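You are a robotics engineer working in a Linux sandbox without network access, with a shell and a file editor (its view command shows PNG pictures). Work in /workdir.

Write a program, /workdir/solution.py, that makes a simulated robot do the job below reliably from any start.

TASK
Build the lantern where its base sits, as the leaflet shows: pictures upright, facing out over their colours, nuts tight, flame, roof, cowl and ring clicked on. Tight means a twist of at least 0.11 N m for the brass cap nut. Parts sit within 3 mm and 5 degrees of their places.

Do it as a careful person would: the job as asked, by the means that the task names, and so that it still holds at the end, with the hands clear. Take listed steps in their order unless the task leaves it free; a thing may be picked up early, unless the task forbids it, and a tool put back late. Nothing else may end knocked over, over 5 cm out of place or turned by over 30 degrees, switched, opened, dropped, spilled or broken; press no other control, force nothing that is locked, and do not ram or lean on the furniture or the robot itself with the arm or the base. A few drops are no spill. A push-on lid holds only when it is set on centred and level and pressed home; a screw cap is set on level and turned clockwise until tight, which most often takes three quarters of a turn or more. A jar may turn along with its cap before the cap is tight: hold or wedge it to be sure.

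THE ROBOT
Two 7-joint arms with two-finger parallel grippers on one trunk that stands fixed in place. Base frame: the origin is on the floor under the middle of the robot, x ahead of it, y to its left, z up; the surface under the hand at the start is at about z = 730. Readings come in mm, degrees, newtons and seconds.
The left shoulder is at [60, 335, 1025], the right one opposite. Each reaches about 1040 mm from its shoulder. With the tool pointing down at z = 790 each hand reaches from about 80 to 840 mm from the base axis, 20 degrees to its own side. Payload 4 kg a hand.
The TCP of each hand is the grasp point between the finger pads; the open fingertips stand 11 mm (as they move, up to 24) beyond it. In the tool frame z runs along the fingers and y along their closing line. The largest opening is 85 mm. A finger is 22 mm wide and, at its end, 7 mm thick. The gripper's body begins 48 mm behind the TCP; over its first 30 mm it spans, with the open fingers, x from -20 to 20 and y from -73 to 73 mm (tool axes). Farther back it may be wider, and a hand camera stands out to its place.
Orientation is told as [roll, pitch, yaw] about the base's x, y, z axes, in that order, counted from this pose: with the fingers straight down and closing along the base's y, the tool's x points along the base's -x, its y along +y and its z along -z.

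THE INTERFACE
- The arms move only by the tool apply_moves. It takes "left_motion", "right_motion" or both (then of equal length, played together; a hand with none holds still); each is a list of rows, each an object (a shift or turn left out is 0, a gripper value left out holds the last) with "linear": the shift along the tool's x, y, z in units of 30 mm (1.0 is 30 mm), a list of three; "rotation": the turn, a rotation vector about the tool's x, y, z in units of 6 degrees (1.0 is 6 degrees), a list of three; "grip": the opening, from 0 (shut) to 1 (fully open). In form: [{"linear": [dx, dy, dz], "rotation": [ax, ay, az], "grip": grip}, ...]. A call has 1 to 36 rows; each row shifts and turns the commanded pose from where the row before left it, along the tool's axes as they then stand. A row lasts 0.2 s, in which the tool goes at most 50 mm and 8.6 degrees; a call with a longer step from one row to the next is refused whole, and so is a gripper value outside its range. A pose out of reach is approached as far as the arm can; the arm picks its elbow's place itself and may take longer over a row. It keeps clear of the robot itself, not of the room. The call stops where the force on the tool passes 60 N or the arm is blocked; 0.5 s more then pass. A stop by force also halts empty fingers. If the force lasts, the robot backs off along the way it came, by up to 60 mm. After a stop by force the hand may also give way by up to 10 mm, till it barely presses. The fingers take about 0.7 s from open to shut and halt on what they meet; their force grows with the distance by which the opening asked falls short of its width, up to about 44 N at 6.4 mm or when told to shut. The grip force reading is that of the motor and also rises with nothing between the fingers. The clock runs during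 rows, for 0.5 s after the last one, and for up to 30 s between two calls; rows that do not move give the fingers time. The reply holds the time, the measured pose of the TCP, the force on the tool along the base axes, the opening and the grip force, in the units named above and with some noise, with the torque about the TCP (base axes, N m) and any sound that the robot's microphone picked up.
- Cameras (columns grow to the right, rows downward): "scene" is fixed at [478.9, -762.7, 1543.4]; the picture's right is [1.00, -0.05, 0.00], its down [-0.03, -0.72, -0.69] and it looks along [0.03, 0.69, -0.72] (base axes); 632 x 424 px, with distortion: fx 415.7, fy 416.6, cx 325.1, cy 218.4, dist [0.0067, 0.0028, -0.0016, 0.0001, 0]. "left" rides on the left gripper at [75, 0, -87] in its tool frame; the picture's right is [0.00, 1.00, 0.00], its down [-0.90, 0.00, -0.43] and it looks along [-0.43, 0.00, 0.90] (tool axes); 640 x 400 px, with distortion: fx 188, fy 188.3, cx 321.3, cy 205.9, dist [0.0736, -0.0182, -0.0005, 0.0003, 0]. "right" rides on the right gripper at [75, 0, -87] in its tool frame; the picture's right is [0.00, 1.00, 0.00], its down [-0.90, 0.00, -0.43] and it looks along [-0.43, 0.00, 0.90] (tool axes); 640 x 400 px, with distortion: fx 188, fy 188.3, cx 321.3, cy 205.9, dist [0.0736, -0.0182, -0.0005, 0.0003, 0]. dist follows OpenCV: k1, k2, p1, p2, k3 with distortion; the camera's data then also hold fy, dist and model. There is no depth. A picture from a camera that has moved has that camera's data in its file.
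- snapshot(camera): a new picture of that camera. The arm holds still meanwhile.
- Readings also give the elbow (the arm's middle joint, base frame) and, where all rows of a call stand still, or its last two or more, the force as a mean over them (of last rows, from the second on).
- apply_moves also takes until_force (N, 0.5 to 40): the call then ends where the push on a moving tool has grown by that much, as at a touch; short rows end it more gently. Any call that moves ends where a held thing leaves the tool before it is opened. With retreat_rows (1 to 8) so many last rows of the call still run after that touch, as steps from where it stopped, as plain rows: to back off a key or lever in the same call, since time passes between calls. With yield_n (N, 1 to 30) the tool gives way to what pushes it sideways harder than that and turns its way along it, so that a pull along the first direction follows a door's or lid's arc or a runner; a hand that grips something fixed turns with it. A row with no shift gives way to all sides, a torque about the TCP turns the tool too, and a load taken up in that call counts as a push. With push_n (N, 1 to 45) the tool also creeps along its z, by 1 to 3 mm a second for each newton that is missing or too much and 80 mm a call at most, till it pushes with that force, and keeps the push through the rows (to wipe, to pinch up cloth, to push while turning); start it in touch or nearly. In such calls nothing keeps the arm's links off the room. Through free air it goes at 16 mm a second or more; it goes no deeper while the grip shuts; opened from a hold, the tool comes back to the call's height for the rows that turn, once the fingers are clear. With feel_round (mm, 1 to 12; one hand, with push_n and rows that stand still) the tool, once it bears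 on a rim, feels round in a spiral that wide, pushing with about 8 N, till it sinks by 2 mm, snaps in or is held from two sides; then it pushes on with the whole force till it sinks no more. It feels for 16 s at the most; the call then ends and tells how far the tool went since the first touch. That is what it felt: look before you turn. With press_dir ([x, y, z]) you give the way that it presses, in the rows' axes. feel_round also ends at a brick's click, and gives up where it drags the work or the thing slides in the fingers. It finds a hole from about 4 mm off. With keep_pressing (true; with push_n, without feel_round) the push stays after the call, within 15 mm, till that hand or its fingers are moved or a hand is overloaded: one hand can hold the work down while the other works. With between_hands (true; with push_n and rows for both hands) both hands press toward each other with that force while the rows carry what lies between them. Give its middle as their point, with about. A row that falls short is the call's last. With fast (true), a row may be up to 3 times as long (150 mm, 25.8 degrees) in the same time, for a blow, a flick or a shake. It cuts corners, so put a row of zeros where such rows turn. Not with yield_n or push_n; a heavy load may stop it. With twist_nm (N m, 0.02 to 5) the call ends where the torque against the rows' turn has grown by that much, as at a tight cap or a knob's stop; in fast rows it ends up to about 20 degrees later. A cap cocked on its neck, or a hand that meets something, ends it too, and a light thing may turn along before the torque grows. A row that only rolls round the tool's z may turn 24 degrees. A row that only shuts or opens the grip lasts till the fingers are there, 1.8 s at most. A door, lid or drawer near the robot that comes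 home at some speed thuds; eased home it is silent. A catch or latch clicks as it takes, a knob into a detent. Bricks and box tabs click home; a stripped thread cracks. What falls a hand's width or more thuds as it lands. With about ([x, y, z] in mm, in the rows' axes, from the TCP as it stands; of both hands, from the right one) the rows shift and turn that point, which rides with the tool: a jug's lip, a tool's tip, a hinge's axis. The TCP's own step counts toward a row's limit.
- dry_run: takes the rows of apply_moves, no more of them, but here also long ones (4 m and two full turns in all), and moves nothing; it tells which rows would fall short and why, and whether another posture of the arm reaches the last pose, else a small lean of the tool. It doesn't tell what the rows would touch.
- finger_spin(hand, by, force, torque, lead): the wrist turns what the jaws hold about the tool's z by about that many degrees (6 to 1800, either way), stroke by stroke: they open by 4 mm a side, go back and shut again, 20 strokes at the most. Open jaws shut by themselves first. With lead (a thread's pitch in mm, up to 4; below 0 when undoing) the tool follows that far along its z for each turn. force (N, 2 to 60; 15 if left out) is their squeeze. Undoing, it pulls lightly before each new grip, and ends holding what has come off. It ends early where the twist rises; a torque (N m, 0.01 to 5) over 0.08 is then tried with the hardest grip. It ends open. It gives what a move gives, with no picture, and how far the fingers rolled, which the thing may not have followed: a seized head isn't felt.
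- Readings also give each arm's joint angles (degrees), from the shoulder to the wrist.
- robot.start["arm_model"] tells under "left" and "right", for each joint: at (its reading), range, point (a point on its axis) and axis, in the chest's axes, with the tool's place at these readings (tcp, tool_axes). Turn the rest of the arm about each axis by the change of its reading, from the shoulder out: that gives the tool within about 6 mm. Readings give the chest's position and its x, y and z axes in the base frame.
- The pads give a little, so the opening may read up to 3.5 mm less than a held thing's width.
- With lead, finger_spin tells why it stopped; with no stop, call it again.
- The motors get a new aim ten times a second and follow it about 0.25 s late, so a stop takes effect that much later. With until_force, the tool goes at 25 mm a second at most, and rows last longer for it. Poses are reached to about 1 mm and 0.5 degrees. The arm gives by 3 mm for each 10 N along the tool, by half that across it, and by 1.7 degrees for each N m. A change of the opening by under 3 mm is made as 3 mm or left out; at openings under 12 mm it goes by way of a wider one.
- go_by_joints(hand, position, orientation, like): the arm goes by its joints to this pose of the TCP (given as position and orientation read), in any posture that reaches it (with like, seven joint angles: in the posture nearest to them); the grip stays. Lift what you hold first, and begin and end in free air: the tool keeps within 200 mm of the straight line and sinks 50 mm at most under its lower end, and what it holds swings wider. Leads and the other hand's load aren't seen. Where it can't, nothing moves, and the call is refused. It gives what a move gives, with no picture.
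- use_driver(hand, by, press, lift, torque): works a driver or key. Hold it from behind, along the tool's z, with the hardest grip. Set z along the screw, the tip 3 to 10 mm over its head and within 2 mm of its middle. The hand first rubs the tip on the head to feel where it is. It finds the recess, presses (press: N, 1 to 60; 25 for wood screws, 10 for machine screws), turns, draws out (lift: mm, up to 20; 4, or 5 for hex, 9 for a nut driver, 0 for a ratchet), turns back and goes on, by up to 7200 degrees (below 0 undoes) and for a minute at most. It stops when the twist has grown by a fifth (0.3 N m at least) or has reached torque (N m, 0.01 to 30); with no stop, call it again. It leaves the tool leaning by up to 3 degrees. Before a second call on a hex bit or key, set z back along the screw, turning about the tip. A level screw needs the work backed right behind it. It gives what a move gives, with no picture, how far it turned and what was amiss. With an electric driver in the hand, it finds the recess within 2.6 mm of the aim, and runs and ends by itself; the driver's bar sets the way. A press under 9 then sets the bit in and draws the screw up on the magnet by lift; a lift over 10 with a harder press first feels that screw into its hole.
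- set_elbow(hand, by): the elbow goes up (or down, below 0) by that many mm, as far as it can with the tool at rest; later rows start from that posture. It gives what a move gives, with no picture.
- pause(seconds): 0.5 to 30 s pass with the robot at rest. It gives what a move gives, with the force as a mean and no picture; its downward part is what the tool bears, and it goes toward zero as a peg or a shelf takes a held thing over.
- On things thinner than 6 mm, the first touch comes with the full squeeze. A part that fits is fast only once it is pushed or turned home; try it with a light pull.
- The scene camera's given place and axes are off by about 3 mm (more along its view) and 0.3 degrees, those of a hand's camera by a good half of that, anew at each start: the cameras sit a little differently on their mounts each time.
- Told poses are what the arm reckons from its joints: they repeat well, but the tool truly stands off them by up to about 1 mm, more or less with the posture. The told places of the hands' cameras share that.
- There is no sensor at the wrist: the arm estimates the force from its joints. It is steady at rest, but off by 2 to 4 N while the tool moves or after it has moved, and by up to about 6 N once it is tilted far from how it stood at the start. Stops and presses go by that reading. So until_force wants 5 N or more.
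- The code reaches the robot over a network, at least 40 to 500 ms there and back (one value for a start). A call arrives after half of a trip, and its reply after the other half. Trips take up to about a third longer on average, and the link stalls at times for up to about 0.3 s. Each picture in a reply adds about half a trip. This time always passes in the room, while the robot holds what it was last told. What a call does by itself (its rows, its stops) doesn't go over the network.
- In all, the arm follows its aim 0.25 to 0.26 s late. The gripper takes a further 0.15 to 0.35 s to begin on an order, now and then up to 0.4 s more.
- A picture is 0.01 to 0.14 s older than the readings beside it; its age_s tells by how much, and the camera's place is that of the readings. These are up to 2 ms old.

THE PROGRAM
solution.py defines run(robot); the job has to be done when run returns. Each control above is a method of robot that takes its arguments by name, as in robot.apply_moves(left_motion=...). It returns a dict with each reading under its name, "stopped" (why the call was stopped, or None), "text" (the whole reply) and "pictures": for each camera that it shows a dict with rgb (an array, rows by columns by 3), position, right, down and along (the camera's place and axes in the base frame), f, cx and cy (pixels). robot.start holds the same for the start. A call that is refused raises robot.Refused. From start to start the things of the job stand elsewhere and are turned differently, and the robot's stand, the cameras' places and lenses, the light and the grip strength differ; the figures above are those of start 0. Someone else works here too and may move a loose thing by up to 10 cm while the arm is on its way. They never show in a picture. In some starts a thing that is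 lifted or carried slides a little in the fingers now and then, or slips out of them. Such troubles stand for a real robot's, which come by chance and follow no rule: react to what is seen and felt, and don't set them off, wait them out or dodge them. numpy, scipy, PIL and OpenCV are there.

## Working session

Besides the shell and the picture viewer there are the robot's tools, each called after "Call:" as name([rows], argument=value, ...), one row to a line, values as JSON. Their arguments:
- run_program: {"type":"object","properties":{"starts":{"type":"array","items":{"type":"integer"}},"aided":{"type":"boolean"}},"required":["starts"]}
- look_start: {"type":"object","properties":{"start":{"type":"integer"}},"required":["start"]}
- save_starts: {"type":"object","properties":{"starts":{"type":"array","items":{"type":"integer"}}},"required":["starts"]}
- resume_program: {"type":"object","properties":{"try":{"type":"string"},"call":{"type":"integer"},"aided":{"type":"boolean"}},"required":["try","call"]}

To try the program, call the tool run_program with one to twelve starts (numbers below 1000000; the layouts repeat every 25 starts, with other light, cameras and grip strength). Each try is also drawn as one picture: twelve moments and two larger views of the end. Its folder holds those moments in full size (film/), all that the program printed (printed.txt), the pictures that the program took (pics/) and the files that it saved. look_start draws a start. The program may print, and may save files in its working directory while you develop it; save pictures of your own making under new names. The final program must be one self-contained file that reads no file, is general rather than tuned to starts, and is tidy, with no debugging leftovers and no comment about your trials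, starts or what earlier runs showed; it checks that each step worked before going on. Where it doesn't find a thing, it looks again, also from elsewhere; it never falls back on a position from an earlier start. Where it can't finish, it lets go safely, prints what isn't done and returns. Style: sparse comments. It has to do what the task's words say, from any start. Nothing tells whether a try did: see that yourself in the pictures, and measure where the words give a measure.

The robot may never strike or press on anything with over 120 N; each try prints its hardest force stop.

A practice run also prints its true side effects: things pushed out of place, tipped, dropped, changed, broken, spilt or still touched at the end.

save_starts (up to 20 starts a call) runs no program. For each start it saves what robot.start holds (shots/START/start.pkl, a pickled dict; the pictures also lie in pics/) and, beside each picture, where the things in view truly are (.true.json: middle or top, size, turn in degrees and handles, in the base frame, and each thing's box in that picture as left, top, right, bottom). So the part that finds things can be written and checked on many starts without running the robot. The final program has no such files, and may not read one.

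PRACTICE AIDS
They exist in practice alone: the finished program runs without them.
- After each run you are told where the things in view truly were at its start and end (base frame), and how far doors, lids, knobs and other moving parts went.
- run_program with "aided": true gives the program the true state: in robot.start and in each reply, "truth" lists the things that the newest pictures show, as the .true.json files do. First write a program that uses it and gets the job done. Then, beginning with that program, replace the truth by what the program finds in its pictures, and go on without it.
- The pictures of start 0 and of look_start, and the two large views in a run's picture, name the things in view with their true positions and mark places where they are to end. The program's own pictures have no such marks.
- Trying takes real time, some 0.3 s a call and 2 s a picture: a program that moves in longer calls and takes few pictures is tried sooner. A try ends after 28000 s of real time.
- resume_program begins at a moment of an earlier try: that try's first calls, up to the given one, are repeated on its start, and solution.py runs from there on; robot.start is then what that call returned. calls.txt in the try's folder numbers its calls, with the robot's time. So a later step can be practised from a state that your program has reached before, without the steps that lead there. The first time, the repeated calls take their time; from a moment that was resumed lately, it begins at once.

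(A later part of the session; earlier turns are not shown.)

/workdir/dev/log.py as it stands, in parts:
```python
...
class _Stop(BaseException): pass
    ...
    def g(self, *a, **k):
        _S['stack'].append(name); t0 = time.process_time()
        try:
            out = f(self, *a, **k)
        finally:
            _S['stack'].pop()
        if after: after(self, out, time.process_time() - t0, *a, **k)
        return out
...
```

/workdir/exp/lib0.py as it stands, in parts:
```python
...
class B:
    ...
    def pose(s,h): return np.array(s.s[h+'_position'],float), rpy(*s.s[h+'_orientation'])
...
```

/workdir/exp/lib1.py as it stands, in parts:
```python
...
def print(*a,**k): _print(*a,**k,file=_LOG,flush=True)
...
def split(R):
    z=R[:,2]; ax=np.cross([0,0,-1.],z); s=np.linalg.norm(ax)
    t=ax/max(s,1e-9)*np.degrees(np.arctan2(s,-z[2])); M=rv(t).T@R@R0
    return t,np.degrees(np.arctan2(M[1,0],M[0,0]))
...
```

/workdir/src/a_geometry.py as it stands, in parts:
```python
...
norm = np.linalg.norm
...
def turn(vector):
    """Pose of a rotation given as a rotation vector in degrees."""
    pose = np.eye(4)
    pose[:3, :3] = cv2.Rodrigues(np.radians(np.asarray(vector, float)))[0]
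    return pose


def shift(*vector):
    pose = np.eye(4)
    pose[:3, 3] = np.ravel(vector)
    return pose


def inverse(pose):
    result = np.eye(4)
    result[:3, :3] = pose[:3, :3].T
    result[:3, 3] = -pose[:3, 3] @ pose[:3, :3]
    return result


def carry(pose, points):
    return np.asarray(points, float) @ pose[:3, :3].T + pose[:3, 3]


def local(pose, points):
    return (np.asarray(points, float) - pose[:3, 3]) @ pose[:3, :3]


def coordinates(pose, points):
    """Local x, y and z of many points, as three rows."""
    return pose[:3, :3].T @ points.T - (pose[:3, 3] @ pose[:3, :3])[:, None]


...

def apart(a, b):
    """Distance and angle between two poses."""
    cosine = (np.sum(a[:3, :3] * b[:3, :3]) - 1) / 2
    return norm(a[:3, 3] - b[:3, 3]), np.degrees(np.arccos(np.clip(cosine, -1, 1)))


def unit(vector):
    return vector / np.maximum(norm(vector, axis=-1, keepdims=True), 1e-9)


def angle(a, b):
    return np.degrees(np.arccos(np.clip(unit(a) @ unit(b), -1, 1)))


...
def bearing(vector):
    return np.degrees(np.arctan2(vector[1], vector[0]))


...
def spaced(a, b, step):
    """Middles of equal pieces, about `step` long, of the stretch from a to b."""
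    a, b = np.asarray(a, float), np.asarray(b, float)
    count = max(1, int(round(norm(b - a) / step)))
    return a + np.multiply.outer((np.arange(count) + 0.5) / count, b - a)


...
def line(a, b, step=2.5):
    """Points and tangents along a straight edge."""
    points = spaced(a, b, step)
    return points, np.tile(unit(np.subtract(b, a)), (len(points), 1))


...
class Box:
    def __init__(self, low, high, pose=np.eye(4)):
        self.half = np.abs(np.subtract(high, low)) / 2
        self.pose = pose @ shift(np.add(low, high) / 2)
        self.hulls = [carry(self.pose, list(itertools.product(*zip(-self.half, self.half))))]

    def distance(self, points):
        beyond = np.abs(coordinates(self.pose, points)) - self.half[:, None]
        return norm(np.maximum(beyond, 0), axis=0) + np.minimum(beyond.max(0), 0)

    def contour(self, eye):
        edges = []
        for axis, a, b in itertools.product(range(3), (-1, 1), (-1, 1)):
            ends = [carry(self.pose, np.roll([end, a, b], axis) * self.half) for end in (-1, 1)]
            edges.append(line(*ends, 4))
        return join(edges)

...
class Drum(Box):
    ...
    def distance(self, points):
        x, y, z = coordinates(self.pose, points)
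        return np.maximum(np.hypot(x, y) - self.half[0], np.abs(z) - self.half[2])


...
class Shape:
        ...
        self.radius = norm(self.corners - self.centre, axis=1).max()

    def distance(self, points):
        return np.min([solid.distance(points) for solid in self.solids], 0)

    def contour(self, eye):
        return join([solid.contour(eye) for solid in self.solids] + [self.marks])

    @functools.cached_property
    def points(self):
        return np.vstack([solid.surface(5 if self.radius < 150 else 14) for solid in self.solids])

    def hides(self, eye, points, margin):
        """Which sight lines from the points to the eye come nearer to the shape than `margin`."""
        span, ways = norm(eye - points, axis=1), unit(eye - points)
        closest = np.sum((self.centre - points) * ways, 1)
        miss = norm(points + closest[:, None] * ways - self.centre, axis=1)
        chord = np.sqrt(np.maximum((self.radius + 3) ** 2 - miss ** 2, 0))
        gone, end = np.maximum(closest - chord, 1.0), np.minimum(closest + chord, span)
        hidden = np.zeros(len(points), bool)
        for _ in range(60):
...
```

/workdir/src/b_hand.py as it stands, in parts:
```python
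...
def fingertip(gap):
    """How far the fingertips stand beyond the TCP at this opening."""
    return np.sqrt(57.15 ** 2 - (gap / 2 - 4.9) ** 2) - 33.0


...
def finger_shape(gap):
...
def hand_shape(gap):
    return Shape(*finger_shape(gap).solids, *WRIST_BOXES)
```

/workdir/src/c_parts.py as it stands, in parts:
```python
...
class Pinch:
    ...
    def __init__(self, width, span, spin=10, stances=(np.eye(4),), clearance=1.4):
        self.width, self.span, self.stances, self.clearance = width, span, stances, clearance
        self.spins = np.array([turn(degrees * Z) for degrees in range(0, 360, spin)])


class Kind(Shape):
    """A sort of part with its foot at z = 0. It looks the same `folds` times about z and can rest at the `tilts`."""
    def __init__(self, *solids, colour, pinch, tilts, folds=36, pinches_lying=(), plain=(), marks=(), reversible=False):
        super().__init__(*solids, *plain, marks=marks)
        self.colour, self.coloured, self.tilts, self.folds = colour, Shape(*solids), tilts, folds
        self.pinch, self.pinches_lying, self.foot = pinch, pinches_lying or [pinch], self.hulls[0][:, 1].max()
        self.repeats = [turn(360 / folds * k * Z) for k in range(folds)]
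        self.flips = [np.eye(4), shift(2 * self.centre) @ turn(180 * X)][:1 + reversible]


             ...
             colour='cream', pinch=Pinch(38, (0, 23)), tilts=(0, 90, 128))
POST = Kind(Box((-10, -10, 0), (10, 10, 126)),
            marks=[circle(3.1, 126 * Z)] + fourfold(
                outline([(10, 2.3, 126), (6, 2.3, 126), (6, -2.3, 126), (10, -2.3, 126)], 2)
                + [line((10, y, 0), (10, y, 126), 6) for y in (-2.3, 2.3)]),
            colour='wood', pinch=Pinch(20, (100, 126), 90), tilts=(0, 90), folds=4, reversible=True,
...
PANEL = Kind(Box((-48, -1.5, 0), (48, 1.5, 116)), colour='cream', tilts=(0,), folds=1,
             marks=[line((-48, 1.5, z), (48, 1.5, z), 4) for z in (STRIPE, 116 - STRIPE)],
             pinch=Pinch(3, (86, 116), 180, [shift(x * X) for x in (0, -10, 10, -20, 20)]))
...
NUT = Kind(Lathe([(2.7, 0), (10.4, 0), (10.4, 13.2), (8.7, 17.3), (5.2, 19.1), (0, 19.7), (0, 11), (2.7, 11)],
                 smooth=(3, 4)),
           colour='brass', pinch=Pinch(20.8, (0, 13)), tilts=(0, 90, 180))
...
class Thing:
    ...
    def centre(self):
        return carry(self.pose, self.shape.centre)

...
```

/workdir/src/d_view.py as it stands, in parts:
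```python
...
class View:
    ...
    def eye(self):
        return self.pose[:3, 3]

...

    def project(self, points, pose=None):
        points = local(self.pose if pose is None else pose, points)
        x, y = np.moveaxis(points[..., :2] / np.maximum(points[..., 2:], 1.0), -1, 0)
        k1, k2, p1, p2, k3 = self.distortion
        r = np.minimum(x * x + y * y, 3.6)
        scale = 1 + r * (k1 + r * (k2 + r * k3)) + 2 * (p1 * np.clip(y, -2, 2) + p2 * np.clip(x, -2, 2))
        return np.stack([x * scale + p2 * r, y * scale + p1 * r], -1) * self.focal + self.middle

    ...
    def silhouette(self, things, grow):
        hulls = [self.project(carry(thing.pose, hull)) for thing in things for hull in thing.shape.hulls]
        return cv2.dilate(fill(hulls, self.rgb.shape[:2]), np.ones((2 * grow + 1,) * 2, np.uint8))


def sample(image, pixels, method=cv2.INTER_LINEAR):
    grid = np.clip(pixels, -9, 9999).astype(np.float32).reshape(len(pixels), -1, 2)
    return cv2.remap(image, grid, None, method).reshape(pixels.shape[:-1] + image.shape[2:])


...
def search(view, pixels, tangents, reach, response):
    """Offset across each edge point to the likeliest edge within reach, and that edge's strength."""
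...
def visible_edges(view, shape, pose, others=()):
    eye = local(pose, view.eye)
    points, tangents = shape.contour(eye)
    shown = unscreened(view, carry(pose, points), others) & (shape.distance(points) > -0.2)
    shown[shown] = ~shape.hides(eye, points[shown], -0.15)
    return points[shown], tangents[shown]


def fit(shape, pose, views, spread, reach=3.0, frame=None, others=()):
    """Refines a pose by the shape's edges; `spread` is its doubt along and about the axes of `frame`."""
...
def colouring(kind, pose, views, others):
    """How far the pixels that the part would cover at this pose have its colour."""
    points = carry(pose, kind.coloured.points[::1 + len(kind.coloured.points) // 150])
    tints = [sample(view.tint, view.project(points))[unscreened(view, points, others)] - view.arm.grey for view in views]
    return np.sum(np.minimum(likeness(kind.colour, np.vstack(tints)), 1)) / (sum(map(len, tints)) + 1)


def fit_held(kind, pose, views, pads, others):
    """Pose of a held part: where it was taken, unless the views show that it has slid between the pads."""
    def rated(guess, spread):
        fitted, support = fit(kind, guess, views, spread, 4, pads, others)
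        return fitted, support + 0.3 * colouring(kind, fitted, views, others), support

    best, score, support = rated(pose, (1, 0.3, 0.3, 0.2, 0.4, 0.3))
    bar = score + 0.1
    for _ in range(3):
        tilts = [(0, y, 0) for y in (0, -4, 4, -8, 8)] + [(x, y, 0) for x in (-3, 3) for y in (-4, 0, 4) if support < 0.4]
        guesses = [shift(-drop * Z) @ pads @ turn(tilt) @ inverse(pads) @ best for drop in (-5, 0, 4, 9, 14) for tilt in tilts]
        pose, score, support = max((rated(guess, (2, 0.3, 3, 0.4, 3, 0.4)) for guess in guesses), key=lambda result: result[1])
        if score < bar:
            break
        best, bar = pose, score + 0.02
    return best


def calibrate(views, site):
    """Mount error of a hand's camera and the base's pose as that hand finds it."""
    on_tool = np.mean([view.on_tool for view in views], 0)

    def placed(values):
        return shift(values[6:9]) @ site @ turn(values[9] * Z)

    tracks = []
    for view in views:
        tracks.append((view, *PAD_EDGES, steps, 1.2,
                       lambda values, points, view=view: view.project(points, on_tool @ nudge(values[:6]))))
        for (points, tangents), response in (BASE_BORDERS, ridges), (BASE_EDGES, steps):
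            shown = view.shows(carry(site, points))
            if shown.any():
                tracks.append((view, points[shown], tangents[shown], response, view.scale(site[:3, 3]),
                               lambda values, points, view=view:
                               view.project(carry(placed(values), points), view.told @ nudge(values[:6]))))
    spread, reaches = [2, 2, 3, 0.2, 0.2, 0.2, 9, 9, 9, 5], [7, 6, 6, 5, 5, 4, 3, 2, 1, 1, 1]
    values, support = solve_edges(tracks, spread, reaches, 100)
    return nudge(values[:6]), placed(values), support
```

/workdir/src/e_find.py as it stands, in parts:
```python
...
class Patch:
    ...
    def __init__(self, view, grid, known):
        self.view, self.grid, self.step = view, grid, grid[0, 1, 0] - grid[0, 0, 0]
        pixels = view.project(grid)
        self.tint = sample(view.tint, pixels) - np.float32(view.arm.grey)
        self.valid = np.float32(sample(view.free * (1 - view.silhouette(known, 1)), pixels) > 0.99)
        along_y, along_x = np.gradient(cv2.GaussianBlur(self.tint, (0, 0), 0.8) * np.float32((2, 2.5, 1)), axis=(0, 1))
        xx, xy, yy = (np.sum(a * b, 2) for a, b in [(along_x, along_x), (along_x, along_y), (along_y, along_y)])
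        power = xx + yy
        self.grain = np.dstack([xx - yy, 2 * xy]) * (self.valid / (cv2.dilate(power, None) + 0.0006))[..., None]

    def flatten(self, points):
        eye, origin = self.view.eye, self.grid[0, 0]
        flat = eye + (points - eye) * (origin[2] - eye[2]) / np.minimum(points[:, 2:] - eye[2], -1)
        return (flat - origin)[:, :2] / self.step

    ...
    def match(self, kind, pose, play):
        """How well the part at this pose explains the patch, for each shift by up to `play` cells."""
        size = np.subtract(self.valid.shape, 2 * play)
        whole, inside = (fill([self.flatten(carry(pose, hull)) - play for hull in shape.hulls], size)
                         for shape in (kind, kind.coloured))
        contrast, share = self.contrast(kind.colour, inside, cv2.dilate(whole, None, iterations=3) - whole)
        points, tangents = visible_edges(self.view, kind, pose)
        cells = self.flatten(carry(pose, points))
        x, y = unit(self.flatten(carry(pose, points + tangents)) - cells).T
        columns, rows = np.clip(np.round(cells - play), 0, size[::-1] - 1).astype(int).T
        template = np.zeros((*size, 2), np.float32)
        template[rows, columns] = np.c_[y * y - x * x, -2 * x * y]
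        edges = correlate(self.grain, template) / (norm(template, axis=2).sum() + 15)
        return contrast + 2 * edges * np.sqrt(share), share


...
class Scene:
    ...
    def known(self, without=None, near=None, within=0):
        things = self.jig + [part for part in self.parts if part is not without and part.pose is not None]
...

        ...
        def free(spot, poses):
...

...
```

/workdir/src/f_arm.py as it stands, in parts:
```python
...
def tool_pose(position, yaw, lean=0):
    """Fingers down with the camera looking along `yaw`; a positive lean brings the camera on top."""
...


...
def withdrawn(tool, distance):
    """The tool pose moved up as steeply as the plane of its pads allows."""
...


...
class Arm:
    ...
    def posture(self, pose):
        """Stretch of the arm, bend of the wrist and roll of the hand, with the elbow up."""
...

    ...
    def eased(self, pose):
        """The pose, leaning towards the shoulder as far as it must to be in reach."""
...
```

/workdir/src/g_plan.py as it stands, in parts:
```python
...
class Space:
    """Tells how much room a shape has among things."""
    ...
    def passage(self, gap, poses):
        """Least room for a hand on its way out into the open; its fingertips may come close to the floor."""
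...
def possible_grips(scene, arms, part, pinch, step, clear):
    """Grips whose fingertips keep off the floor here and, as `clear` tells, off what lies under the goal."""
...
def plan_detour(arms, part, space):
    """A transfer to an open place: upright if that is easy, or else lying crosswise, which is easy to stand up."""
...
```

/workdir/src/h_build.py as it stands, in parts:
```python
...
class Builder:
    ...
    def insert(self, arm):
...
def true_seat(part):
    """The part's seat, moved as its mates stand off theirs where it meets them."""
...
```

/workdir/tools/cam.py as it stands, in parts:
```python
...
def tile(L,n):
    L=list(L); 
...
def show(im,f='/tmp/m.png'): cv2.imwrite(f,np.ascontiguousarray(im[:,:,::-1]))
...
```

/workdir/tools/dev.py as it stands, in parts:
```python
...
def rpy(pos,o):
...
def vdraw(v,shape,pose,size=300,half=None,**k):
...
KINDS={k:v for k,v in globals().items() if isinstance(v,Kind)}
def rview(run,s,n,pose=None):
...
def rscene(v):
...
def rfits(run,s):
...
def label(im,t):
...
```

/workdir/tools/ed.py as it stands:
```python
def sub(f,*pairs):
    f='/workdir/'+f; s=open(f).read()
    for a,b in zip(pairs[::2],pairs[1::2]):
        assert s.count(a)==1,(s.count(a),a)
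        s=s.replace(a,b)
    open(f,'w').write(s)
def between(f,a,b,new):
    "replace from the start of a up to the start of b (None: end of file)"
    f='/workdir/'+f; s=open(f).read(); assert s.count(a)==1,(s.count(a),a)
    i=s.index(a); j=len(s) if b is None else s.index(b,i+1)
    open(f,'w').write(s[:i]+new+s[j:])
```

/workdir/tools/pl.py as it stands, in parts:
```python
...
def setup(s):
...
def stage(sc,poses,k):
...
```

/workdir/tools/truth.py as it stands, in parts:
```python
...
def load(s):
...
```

View /tmp/m.png

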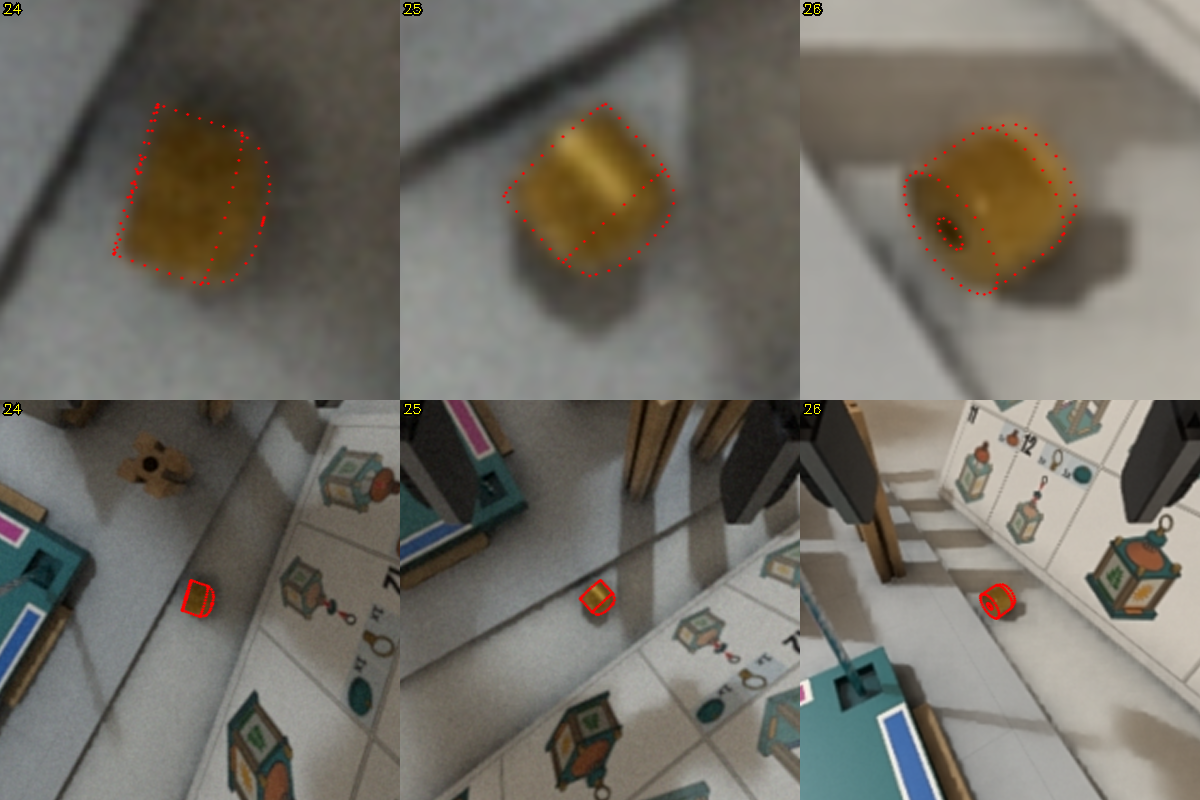

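```bash
cd /workdir && cat tools/pl.py; cat > /tmp/a.py <<'E'
import sys; sys.path.insert(0,'/workdir/tools')
from pl import *
b,sc,poses=setup(0)
F=[f for f in rfits(18,300) if f[0]=='NUT' and 'locate' in f[4] and f[3][0][0,3]>800]
print(len(F)); 
v=rview(18,300,27); site=v.d['site']; print(site[:3,3],sc.depth)
for f in F[1:4:2]:
  for k in (0,4,8,13):
    stage(sc,poses,k); p=max(sc.parts[13:17],key=lambda p:p.centre[0]); p.pose=sc.site@inverse(site)@f[3][0]
    sp=Space(sc,sc.known(p)); t=plan_detour(b.arms,p,sp); print(k,p.centre,p.pose[:3,2],t and t.cost); R=[]
    for t in possible_grips(sc,b.arms,p,NUT.pinch,3,(lambda P,a:P[...,2]*0+9)):
        T=p.pose@t.grip
        H=hand_shape(round(t.width+9)); P=local(T,sp.points); d=np.array([x.distance(P) for x in H.solids]); a,j=np.unravel_index(d.argmin(),d.shape)
        R.append((-min(d.min(),8)+min(t.cost,12)/3,'%s w%d cost %.1f lean %2.0f cam@%4.0f post %s room %.1f/%.1f solid %d at %s'%(t.arm.side[0],t.width,t.cost,angle(T[:3,2],-Z),bearing(T[:3,0]),np.round(t.arm.posture(T)),d.min(),sp.passage(t.width+9,[T]+[t.arm.eased(withdrawn(T,d)) for d in (12,28,45)]),a,np.round(local(sc.site,sp.points[j])))))
    for r in sorted(R)[:3]: print('  ',len(R),r[1])
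E
OMP_NUM_THREADS=1 python /tmp/a.py
```

```text
"""pl.py STARTS: for each loose part the cheapest first transfer at stages 0, 4, 8 and when due"""
import sys,time; sys.path.insert(0,'/workdir/tools')
from fake import *
def setup(s):
    b=Builder(Robot(s)); sc=b.scene=Scene(shift(660,-25+Y0.get(s,0),759)); poses=pickle.load(open(f'/workdir/tools/found{s}.pkl','rb'))
    for p,q in zip(sc.parts,poses):
        p.pose=q; sc.depth=max(sc.depth,local(sc.site,p.centre)[0]+p.shape.radius+20 if p.shape.radius<40 else 0)
    for p,k in zip(sc.parts[8:12],(2,1,0,3)): p.pose=poses[sc.parts.index(p)]=sc.site@RACKS[k]
    return b,sc,poses
def stage(sc,poses,k):
    for i,p in enumerate(sc.parts): p.pose=p.seat if i<k else poses[i]
def one(b,p):
    t=b.plan(p)
    if t: return t,'S%.1f'%t.cost
    t=plan_detour(b.arms,p,Space(b.scene,b.scene.known(p)))
    return t,('%s%.1f(%d)'%('U' if t.goal[2,2]>.9 else 'L',t.cost,t.width) if t else '--')
if __name__=='__main__':
  for s in map(int,sys.argv[1:]):
    b,sc,poses=setup(s); out=''; t0=time.time()
    for i,p in enumerate(sc.parts):
        stage(sc,poses,i); t,txt=one(b,p)
        if not t or t.cost>5.5:
            early=[]
            for k in (0,4,8):
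                if k<i and len(p.shape.tilts)>1: stage(sc,poses,k); early.append(one(b,p)[1])
            out+=' | %s%s %s: %s'%(p.name.split()[-1],np.round(local(sc.site,p.centre)[:2]).astype(int),' '.join(early),txt)
        elif txt[0]=='L':
            for _ in range(3):
                if t and txt.split()[-1][0]!='S': p.pose=t.goal; p.detours+=1; t,x=one(b,p); txt+=' '+x
            if 'L' in txt[1:] or '--' in txt: out+=' | %s chain %s'%(p.name,txt)
    print(s,int(time.time()-t0),out,flush=True)
14
[659.64 -24.94 757.95] 195.9562001495215
0 [821.17  60.02 740.41] [0.98 0.21 0.01] 8.806289231997813
   179 l w20 cost 2.0 lean 19 cam@  12 post [722.  65.  41.] room 3.0/2.3 solid 6 at [110. 145.  66.]
   179 r w20 cost inf lean 21 cam@   9 post [747.  72. -14.] room 6.3/0.2 solid 16 at [ 58.  55. 102.]
   179 l w20 cost inf lean 12 cam@  13 post [748.  82.  30.] room 5.1/3.5 solid 2 at [140. 102. -20.]
4 [821.17  60.02 740.41] [0.98 0.21 0.01] 8.823508714168659
   179 l w20 cost 2.0 lean 19 cam@  12 post [722.  65.  41.] room 3.0/2.3 solid 6 at [110. 145.  66.]
   179 r w20 cost inf lean 21 cam@   9 post [747.  72. -14.] room 6.3/0.2 solid 16 at [ 58.  55. 102.]
   179 l w20 cost inf lean 12 cam@  13 post [748.  82.  30.] room 5.1/3.5 solid 2 at [140. 102. -20.]
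8 [821.17  60.02 740.41] [0.98 0.21 0.01] 7.9715372636093935
   179 l w20 cost 2.6 lean 16 cam@  14 post [719.  63.  32.] room 4.6/4.6 solid 2 at [140. 102. -20.]
   179 l w20 cost 2.6 lean 19 cam@  15 post [706.  55.  34.] room 3.7/3.7 solid 16 at [ 65.  65. 108.]
   179 l w20 cost inf lean 12 cam@  13 post [748.  82.  30.] room 5.1/5.1 solid 2 at [140. 102. -20.]
13 [821.17  60.02 740.41] [0.98 0.21 0.01] 8.01314504172803
   179 l w20 cost 2.6 lean 16 cam@  14 post [719.  63.  32.] room 4.6/4.6 solid 2 at [140. 102. -20.]
   179 l w20 cost 2.6 lean 19 cam@  15 post [706.  55.  34.] room 3.7/2.7 solid 16 at [ 65.  65. 108.]
   179 l w20 cost inf lean 12 cam@  13 post [748.  82.  30.] room 5.1/5.1 solid 2 at [140. 102. -20.]
0 [820.57  60.42 740.76] [0.98 0.21 0.01] 9.491772883046371
   179 l w20 cost inf lean 14 cam@  14 post [735.  77.  31.] room 6.9/3.7 solid 14 at [110. 145. 105.]
   179 l w20 cost inf lean 12 cam@  13 post [748.  82.  30.] room 6.0/3.0 solid 2 at [140. 108. -20.]
   179 l w20 cost 2.1 lean 19 cam@  12 post [722.  65.  40.] room 2.2/1.7 solid 6 at [110. 145.  66.]
4 [820.57  60.42 740.76] [0.98 0.21 0.01] 9.50889186457419
   179 l w20 cost inf lean 14 cam@  14 post [735.  77.  31.] room 6.9/3.7 solid 14 at [110. 145. 105.]
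   179 l w20 cost inf lean 12 cam@  13 post [748.  82.  30.] room 6.0/3.0 solid 2 at [140. 108. -20.]
   179 l w20 cost 2.1 lean 19 cam@  12 post [722.  65.  40.] room 2.2/1.7 solid 6 at [110. 145.  66.]
8 [820.57  60.42 740.76] [0.98 0.21 0.01] 8.153902715524804
   179 l w20 cost 2.6 lean 16 cam@  14 post [718.  62.  31.] room 4.3/4.3 solid 2 at [140. 102. -20.]
   179 l w20 cost inf lean 14 cam@  14 post [735.  77.  31.] room 7.0/7.0 solid 2 at [140. 108. -20.]
   179 l w20 cost 2.4 lean 19 cam@  15 post [704.  54.  33.] room 3.6/3.6 solid 16 at [65. 65. 99.]
13 [820.57  60.42 740.76] [0.98 0.21 0.01] 8.081750721103592
   179 l w20 cost 2.6 lean 16 cam@  14 post [718.  62.  31.] room 4.3/4.3 solid 2 at [140. 102. -20.]
   179 l w20 cost inf lean 14 cam@  14 post [735.  77.  31.] room 7.0/7.0 solid 2 at [140. 108. -20.]
   179 l w20 cost 2.4 lean 19 cam@  15 post [704.  54.  33.] room 3.6/3.1 solid 16 at [65. 65. 99.]
```

```bash
cd /workdir && mkdir -p old/src_018 && cp src/*.py old/src_018/ && cat > tools/held.py <<'E'
"""Collects the sights of runs as test cases."""
import sys,re; sys.path.insert(0,'/workdir/tools')
from dev import *
def cases(run,s):
    return [f for f in rfits(run,s) if f[4][-1]=='sight' and f[0] and not isinstance(f[2],tuple)]
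def case(run,s,n):
    F=[f for f in rfits(run,s) if f[4][-1]=='sight' and f[1][0][0]==n]; f=F[-1]
    views=[rview(run,s,m,vp) for m,vp in f[1]]; v=views[0]; sc=rscene(v)
    pose,gap,idx,hold=v.d['arms'][v.arm.side=='right']; part=sc.parts[idx]
    things=sc.known(None,part.seat[:3,3],200)+[Thing(finger_shape(round(gap)),pose)]
    tool=shift(v.offset)@pose; others=[t for t in things if t is not part]
    pads=tool_pose(carry(tool,(fingertip(gap)-10)*Z),bearing(tool[:3,1])-90)
    return dict(kind=KINDS[f[0]],name=f[0],views=views,tool=tool,pads=pads,others=others,before=f[2],after=f[3][0],sup=f[3][1],part=part,scene=sc,mates=[g[3][0] for g in F[:-1]],things=things)
def index():
    out=[]
    for f in sorted(glob.glob('/workdir/runs/01[68]_start*/log.txt')+glob.glob('/workdir/runs/019_start*/log.txt')+glob.glob('/workdir/runs/02*_start*/log.txt')):
        run=int(f.split('/')[-2][:3]); s=int(f.split('start')[1].split('/')[0]); cur=None; k=0; last=None
        for l in open(f):
            if 'PICKED' in l: k=0; cur=None
            if m:=re.search(r'held (\w+) \[(\d+)',l): cur=dict(run=run,s=s,n=int(m[2]),name=m[1],k=k,proud=None); out.append(cur); k+=1
            if m:=re.search(r' [lr] (insert|lower) \d+ (?:\{.*?\})? *\[(.*?)\] \[(.*?)\]',l):
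                p=rpy(np.array(m[2].split(),float),np.array(m[3].split(),float))
                if cur and m[1]=='lower' and 'aimed' not in cur: cur['aimed'],cur['next']=last,p
                last=p
            if (m:=re.search(r'LOWERED .* proud ([-\d.]+)',l)) and cur and cur['proud'] is None: cur['proud']=float(m[1])
    return out
if __name__=='__main__':
    I=index(); pickle.dump(I,open('/tmp/index.pkl','wb')); import collections; print(collections.Counter(c['name'] for c in I))
E
OMP_NUM_THREADS=1 python tools/held.py
cat > /tmp/a.py <<'E'
import sys; sys.path.insert(0,'/workdir/tools')
from held import *
I=[c for c in pickle.load(open('/tmp/index.pkl','rb')) if c['name']=='PANEL' and c['k']==0 and c['proud'] is not None and 'aimed' in c and (c['proud']<20 or abs(c['proud']-118)<3)]
R=[]
for c in I:
    d=case(c['run'],c['s'],c['n']); part=d['part']; v=d['views'][0]; row=[c['proud']>50]
    for m,p in zip(part.mates,d['mates']): m.pose=p
    seat=true_seat(part)
    ests=[d['before'],d['after']]+[fit(PANEL,d['before'],d['views'],sp,4,d['pads'],d['others'])[0] for sp in [(2,.3,2,.2,1.5,.3),(2,.6,2,.5,1.5,.5),(1,.6,.3,.5,.4,.5)]]
    for tool in c['aimed'],c['next']:
      for e in ests:
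        P=shift(v.offset)@tool@inverse(d['tool'])@e
        row.append(local(seat,carry(P,[(-48,0,0),(48,0,0)]))[:,:2]-[(-48,0),(48,0)])
    R.append(row)
pickle.dump(R,open('/tmp/R.pkl','wb'))
F=np.array([r[0] for r in R]); print(len(F),F.sum())
def auc(x): return np.mean(x[F][:,None]>x[~F][None])
for j in range(1,11):
    E=np.array([r[j] for r in R]); y=np.abs(E[:,:,1]).max(1); x=np.abs(E[:,:,0].mean(1))
    print(j,'y auc %.2f ok %.2f bad %.2f'%(auc(y),np.median(y[~F]),np.median(y[F])),'x auc %.2f ok %.2f bad %.2f'%(auc(x),np.median(x[~F]),np.median(x[F])),'signed y ok %.2f bad %.2f'%(E[~F,:,1].mean(),E[F,:,1].mean()))
E
OMP_NUM_THREADS=1 python /tmp/a.py
```

```text
Counter({'PANEL': 180, 'POST': 127, 'NUT': 88, 'FLAME': 26, 'CUP': 24, 'BODY': 24, 'BATTERY': 24, 'FRAME': 23, 'ROOF': 23, 'COWL': 22, 'RING': 22})
94 26
1 y auc 0.65 ok 0.51 bad 0.82 x auc 0.54 ok 0.69 bad 0.60 signed y ok 0.00 bad -0.05
2 y auc 0.61 ok 0.41 bad 0.59 x auc 0.73 ok 0.21 bad 0.48 signed y ok 0.04 bad 0.03
3 y auc 0.64 ok 0.44 bad 0.62 x auc 0.73 ok 0.23 bad 0.63 signed y ok 0.02 bad -0.13
4 y auc 0.59 ok 0.44 bad 0.64 x auc 0.69 ok 0.26 bad 0.68 signed y ok 0.12 bad -0.08
5 y auc 0.62 ok 0.50 bad 0.66 x auc 0.74 ok 0.24 bad 0.72 signed y ok 0.22 bad 0.18
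6 y auc 0.71 ok 0.67 bad 1.05 x auc 0.62 ok 0.70 bad 1.14 signed y ok -0.04 bad 0.17
7 y auc 0.66 ok 0.43 bad 0.69 x auc 0.78 ok 0.54 bad 1.04 signed y ok -0.00 bad 0.24
8 y auc 0.69 ok 0.59 bad 0.84 x auc 0.76 ok 0.49 bad 1.10 signed y ok -0.02 bad 0.08
9 y auc 0.69 ok 0.56 bad 0.87 x auc 0.74 ok 0.52 bad 1.12 signed y ok 0.08 bad 0.13
10 y auc 0.63 ok 0.50 bad 0.74 x auc 0.68 ok 0.57 bad 1.07 signed y ok 0.18 bad 0.40
```

```bash
cd /workdir && python - <<'E'
import sys; sys.path.insert(0,'tools')
from ed import *
sub('src/a_geometry.py',
"""    def __init__(self, low, high, pose=np.eye(4)):
        self.half = np.abs(np.subtract(high, low)) / 2
""","""    def __init__(self, low, high, pose=np.eye(4), spacing=(4, 4, 4)):
        self.half, self.spacing = np.abs(np.subtract(high, low)) / 2, spacing
""",
"edges.append(line(*ends, 4))","edges.append(line(*ends, self.spacing[axis]))",
"""def coordinates(pose, points):""",'''def carry_all(poses, points):
    return points @ poses[:, :3, :3].transpose(0, 2, 1) + poses[:, None, :3, 3]


def coordinates(pose, points):''',
"""def apart(a, b):""",'''def combined(*families):
    """All products of one pose from each family."""
    return functools.reduce(lambda a, b: (np.asarray(a)[:, None] @ b).reshape(-1, 4, 4), families)


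def apart(a, b):''')
sub('src/c_parts.py',"POST = Kind(Box((-10, -10, 0), (10, 10, 126)),","POST = Kind(Box((-10, -10, 0), (10, 10, 126), spacing=(1.7, 1.7, 9)),",
"(10, y, 126), 6)","(10, y, 126), 12)")
sub('src/d_view.py',
"""    def project(self, points, pose=None):""",'''    @functools.cached_property
    def grain(self):
        return cv2.GaussianBlur(grain(self.tint), (0, 0), 1) * self.free[..., None]

    def project(self, points, pose=None):''',
"""def sample(image, pixels""",'''    def agreement(self, points, tangents, poses):
        """For each of many poses, how well the picture's edges run along these."""
        pixels = self.project(carry_all(poses, points))
        along = unit(self.project(carry_all(poses, points + tangents)) - pixels)
        return np.sum(sample(self.grain, pixels) * doubled(along), (1, 2))


def doubled(tangents):
    x, y = np.moveaxis(tangents, -1, 0)
    return np.stack([y * y - x * x, -2 * x * y], -1)


def grain(tint):
    """The edges' normals with their angles doubled, so that their sense does not count."""
    along_y, along_x = np.gradient(cv2.GaussianBlur(tint, (0, 0), 0.8) * np.float32((2, 2.5, 1)), axis=(0, 1))
    xx, xy, yy = (np.sum(a * b, 2) for a, b in [(along_x, along_x), (along_x, along_y), (along_y, along_y)])
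    return np.dstack([xx - yy, 2 * xy]) / (cv2.dilate(xx + yy, None) + 0.0006)[..., None]


def sample(image, pixels''',
"np.uint8))\n\n\n    def agreement","np.uint8))\n\n    def agreement")
between('src/d_view.py','def fit_held(','def calibrate(','''def shortlist(shape, poses, scores, count, gap):
    """The best poses that differ by more than `gap` somewhere on the shape."""
    corners = carry_all(poses, shape.centre + shape.half * [(1, 1, 1), (1, -1, -1), (-1, 1, -1)])
    chosen, scores = [], np.array(scores, float)
    for _ in range(count):
        best = np.argmax(scores)
        chosen.append(poses[best])
        scores[norm(corners - corners[best], axis=2).max(1) <= gap] = -np.inf
    return chosen


def refit(kind, pose, views, others, frame, moves, spread):
    """The part's pose and its support: near `pose`, unless the views show that it has made one of the moves."""
    def rated(guess, margin):
        fitted, support = fit(kind, guess, views, spread, 3.5, frame, others)
        return support + 0.3 * colouring(kind, fitted, views, others) - margin, fitted, support

    poses = frame @ moves @ inverse(frame) @ pose
    scores = np.zeros(len(poses))
    for view in views:
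        points, tangents = visible_edges(view, kind, pose, others)
        if len(points):
            scores += view.agreement(points[::1 + len(points) // 80], tangents[::1 + len(points) // 80], poses)
    results = [rated(pose, 0)] + [rated(guess, 0.08) for guess in shortlist(kind, poses, scores, 8, 3)]
    return max(results, key=lambda result: result[0])[1:]


@functools.lru_cache(None)
def slides(kind):
    """The ways in which a part can slide and pivot between the pads."""
    size = min(kind.radius, 75) / 75
    return combined([shift(x * X) for x in spaced(-kind.half[0] / 2, kind.half[0] / 2, 2.7)],
                    [shift(z * Z) for z in spaced(-30 * size ** 0.7, 10 * size, 2.5)],
                    [turn(tilt * Y) for tilt in spaced(-40, 40, 3 / size)])


''')
sub('src/e_find.py',
"""        along_y, along_x = np.gradient(cv2.GaussianBlur(self.tint, (0, 0), 0.8) * np.float32((2, 2.5, 1)), axis=(0, 1))
        xx, xy, yy = (np.sum(a * b, 2) for a, b in [(along_x, along_x), (along_x, along_y), (along_y, along_y)])
        power = xx + yy
        self.grain = np.dstack([xx - yy, 2 * xy]) * (self.valid / (cv2.dilate(power, None) + 0.0006))[..., None]
""","""        self.grain = grain(self.tint) * self.valid[..., None]
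""",
"""        x, y = unit(self.flatten(carry(pose, points + tangents)) - cells).T
""","",
"template[rows, columns] = np.c_[y * y - x * x, -2 * x * y]","template[rows, columns] = doubled(unit(self.flatten(carry(pose, points + tangents)) - cells))")
E
cat > tools/heldtest.py <<'E'
import sys,time; sys.path.insert(0,'/workdir/tools')
from held import *
I=pickle.load(open('/tmp/index.pkl','rb')); SP=eval(os.environ.get('SP','(1.5,.3,1.5,.2,1.5,.3)'))
for name in sys.argv[2:]:
    C=[c for c in I if c['name']==name and c['k']==0 and c['proud'] is not None and c['proud']<3][:int(sys.argv[1])]
    rs=np.random.RandomState(1); E=[]; t0=time.time(); bad=[]
    for c in C:
        d=case(c['run'],c['s'],c['n']); K=d['kind']; size=min(K.radius,75)/75; e=[]
        for j in range(3):
            m=[np.eye(4),shift(0,0,rs.uniform(3,24*size**.7))@turn(rs.normal(0,2)*Y),shift(rs.uniform(-.3,.3)*K.half[0],0,rs.uniform(0,10*size))@turn(rs.uniform(-25,25)*Y)][j]
            g=d['pads']@m@inverse(d['pads'])@(d['after'] if j else d['before'])
            p,sup=refit(K,g,d['views'],d['others'],d['pads'],slides(K),SP)
            dd=p[:3,3]-d['after'][:3,3]; e+=[norm(dd[:2]),abs(dd[2]),angle(p[:3,2],d['after'][:3,2])]
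            if e[-3]>1.2 or e[-2]>2 or e[-1]>4: bad.append('%d:%d/%d(%.1f,%.1f,%.0f)'%(c['s'],c['n'],j,*e[-3:]))
        E.append(e)
    print(name,len(C),len(slides(K)),'%.1fs'%((time.time()-t0)/3/len(C)),'med',np.median(E,0),'bad',len(bad),*bad[:12],flush=True)
E
(OMP_NUM_THREADS=1 python tools/heldtest.py 40 POST PANEL > /tmp/o1 2>&1 &  OMP_NUM_THREADS=1 python tools/heldtest.py 14 NUT RING BATTERY CUP BODY FLAME FRAME ROOF COWL > /tmp/o2 2>&1; wait); cat /tmp/o1 /tmp/o2
```

```text
POST 40 1288 0.3s med [0.19 0.32 0.1  0.21 0.63 0.14 0.27 0.55 0.19] bad 14 100:89/1(4.6,3.2,3) 100:89/2(1.3,0.8,1) 102:69/2(1.0,3.6,0) 102:79/0(2.5,0.9,1) 102:79/1(2.8,1.2,2) 102:79/2(2.9,1.3,2) 105:80/1(1.4,0.0,1) 108:81/1(0.5,2.7,1) 108:81/2(10.3,6.4,6) 115:72/1(1.3,0.9,1) 121:86/2(1.6,0.9,1) 123:66/1(0.2,5.6,0)
PANEL 40 7776 0.4s med [0.15 0.24 0.12 0.13 0.21 0.13 0.13 0.23 0.11] bad 3 105:90/1(0.6,7.0,0) 124:118/1(0.1,11.4,0) 303:103/2(13.9,0.2,10)
NUT 14 100 0.3s med [0.07 0.17 0.2  0.15 0.19 0.66 0.52 0.19 2.05] bad 6 101:131/2(1.2,0.0,5) 102:158/2(3.9,0.2,23) 102:167/2(4.5,1.2,24) 105:189/2(5.7,2.2,21) 108:131/2(1.5,0.0,6) 108:151/0(1.2,4.8,3)
RING 14 560 0.3s med [0.09 0.1  0.21 0.39 0.21 1.66 0.37 0.11 1.46] bad 11 108:198/1(6.3,0.8,10) 108:198/2(2.8,0.9,1) 121:205/0(1.6,0.9,0) 121:205/1(1.3,0.6,1) 121:205/2(12.9,0.1,24) 301:242/0(1.6,1.3,0) 301:242/1(2.5,1.3,5) 301:242/2(3.5,2.2,2) 313:170/0(1.2,0.1,2) 313:170/1(5.8,2.3,2) 313:170/2(16.1,1.1,23)
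BATTERY 14 400 0.4s med [0.72 0.21 0.81 1.04 0.26 1.48 0.92 0.26 1.26] bad 12 102:47/1(0.2,2.6,1) 102:47/2(0.2,2.2,1) 112:51/0(1.2,0.0,2) 112:51/1(1.8,0.3,2) 112:51/2(1.7,0.3,2) 118:44/0(2.6,0.4,3) 118:44/2(4.4,0.4,6) 122:46/0(1.3,0.5,2) 123:44/1(1.3,0.5,2) 300:58/1(1.4,0.1,2) 301:55/1(4.0,1.8,5) 301:55/2(8.7,2.3,11)
CUP 14 567 0.4s med [0.08 0.09 0.18 0.26 0.15 0.39 0.2  0.14 0.42] bad 0
BODY 14 490 0.4s med [0.07 0.13 0.09 0.12 0.15 0.17 0.14 0.14 0.24] bad 0
FLAME 14 616 0.4s med [0.16 0.15 0.48 0.21 0.29 0.43 0.22 0.22 0.68] bad 0
FRAME 14 10800 0.6s med [0.03 0.05 0.1  0.07 0.03 0.09 0.08 0.06 0.1 ] bad 1 105:172/0(1.0,2.7,8)
ROOF 14 5187 0.6s med [0.06 0.1  0.13 0.1  0.1  0.16 0.08 0.1  0.16] bad 0
COWL 14 720 0.4s med [0.09 0.17 0.37 0.12 0.18 0.42 0.13 0.19 0.46] bad 0
```

```bash
cd /workdir && cat > /tmp/a.py <<'E'
import sys; sys.path.insert(0,'/workdir/tools')
from held import *
L=[]
for run,s,n in [(16,102,79),(16,108,151),(16,105,172),(16,121,205),(16,118,44),(18,314,95),(18,311,82),(18,311,103),(18,311,107),(18,311,220),(18,301,74),(18,301,76)]:
    d=case(run,s,n); K=d['kind']; o=[]
    for sp in (1,.3,.3,.2,.4,.3),(1.5,.3,1.5,.2,1.5,.3):
        p,sup=fit(K,d['before'],d['views'],sp,3.5,d['pads'],d['others']); o.append('%.2f+%.2f %s'%(sup,.3*colouring(K,p,d['views'],d['others']),np.round(p[:3,3]-d['before'][:3,3],1)))
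    p,sup=refit(K,d['before'],d['views'],d['others'],d['pads'],slides(K),sp)
    print(s,n,d['name'],*o,'| %.2f+%.2f'%(sup,.3*colouring(K,p,d['views'],d['others'])),np.round(p[:3,3]-d['before'][:3,3],1),'%.1f'%apart(p,d['before'])[1])
    for v in d['views']: L.append(label(vdraw(v,K,p,260,K.radius*1.3,others=d['others']),f'{s}:{v.n}'))
show(tile(L,6))
E
OMP_NUM_THREADS=1 python /tmp/a.py
```

```text
102 79 POST 0.52+0.22 [1.  0.2 0.3] 0.54+0.22 [ 2.8  0.2 -0.8] | 0.54+0.22 [ 2.8  0.2 -0.8] 1.8
108 151 NUT 0.21+0.23 [ 1.2 -1.   0.1] 0.33+0.24 [ 0.8 -0.7 -3.3] | 0.33+0.24 [ 0.8 -0.7 -3.3] 0.2
105 172 FRAME 0.17+0.19 [-1.   0.2  0. ] 0.18+0.19 [-1.   0.3 -0.5] | 0.26+0.23 [-0.1  0.2 -9.1] 2.9
121 205 RING 0.52+0.27 [ 0.1 -2.4 -0.8] 0.58+0.28 [ 0.1 -0.9 -1.6] | 0.58+0.28 [ 0.1 -0.9 -1.6] 0.1
118 44 BATTERY 0.40+0.10 [-0.1 -0.1 -1.3] 0.47+0.10 [-0.8 -0.1 -1.9] | 0.47+0.10 [-0.8 -0.1 -1.9] 0.8
314 95 PANEL 0.58+0.20 [ 0.9 -0.8 -0.6] 0.64+0.20 [ 1.3  0.  -1.8] | 0.64+0.20 [ 1.3  0.  -1.8] 0.6
311 82 POST 0.36+0.23 [-1.1  0.3 -0.1] 0.42+0.23 [-2.2  0.3 -1.1] | 0.42+0.23 [-2.2  0.3 -1.1] 1.1
311 103 PANEL 0.25+0.24 [ 0.6 -0.1  0. ] 0.24+0.24 [ 0.4 -0.   0.3] | 0.54+0.25 [22.2  0.   4.7] 15.5
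311 107 PANEL 0.21+0.28 [ 0.  -0.3 -0. ] 0.28+0.28 [ 2.4 -0.3 -0.5] | 0.66+0.29 [45.2 -0.1 17.3] 33.3
311 220 PANEL 0.28+0.16 [-0.2  1.5 -0. ] 0.29+0.16 [-0.2  1.9 -0. ] | 0.72+0.16 [-0.3 26.1 -0.1] 0.6
301 74 POST 0.32+0.14 [-1.9  0.1 -0. ] 0.33+0.14 [-2.8  0.1 -0.4] | 0.33+0.14 [-2.8  0.1 -0.4] 1.2
301 76 POST 0.43+0.17 [-0.1  0.3  0. ] 0.43+0.17 [-0.2  0.3  0.9] | 0.43+0.17 [-0.2  0.3  0.9] 0.4
```

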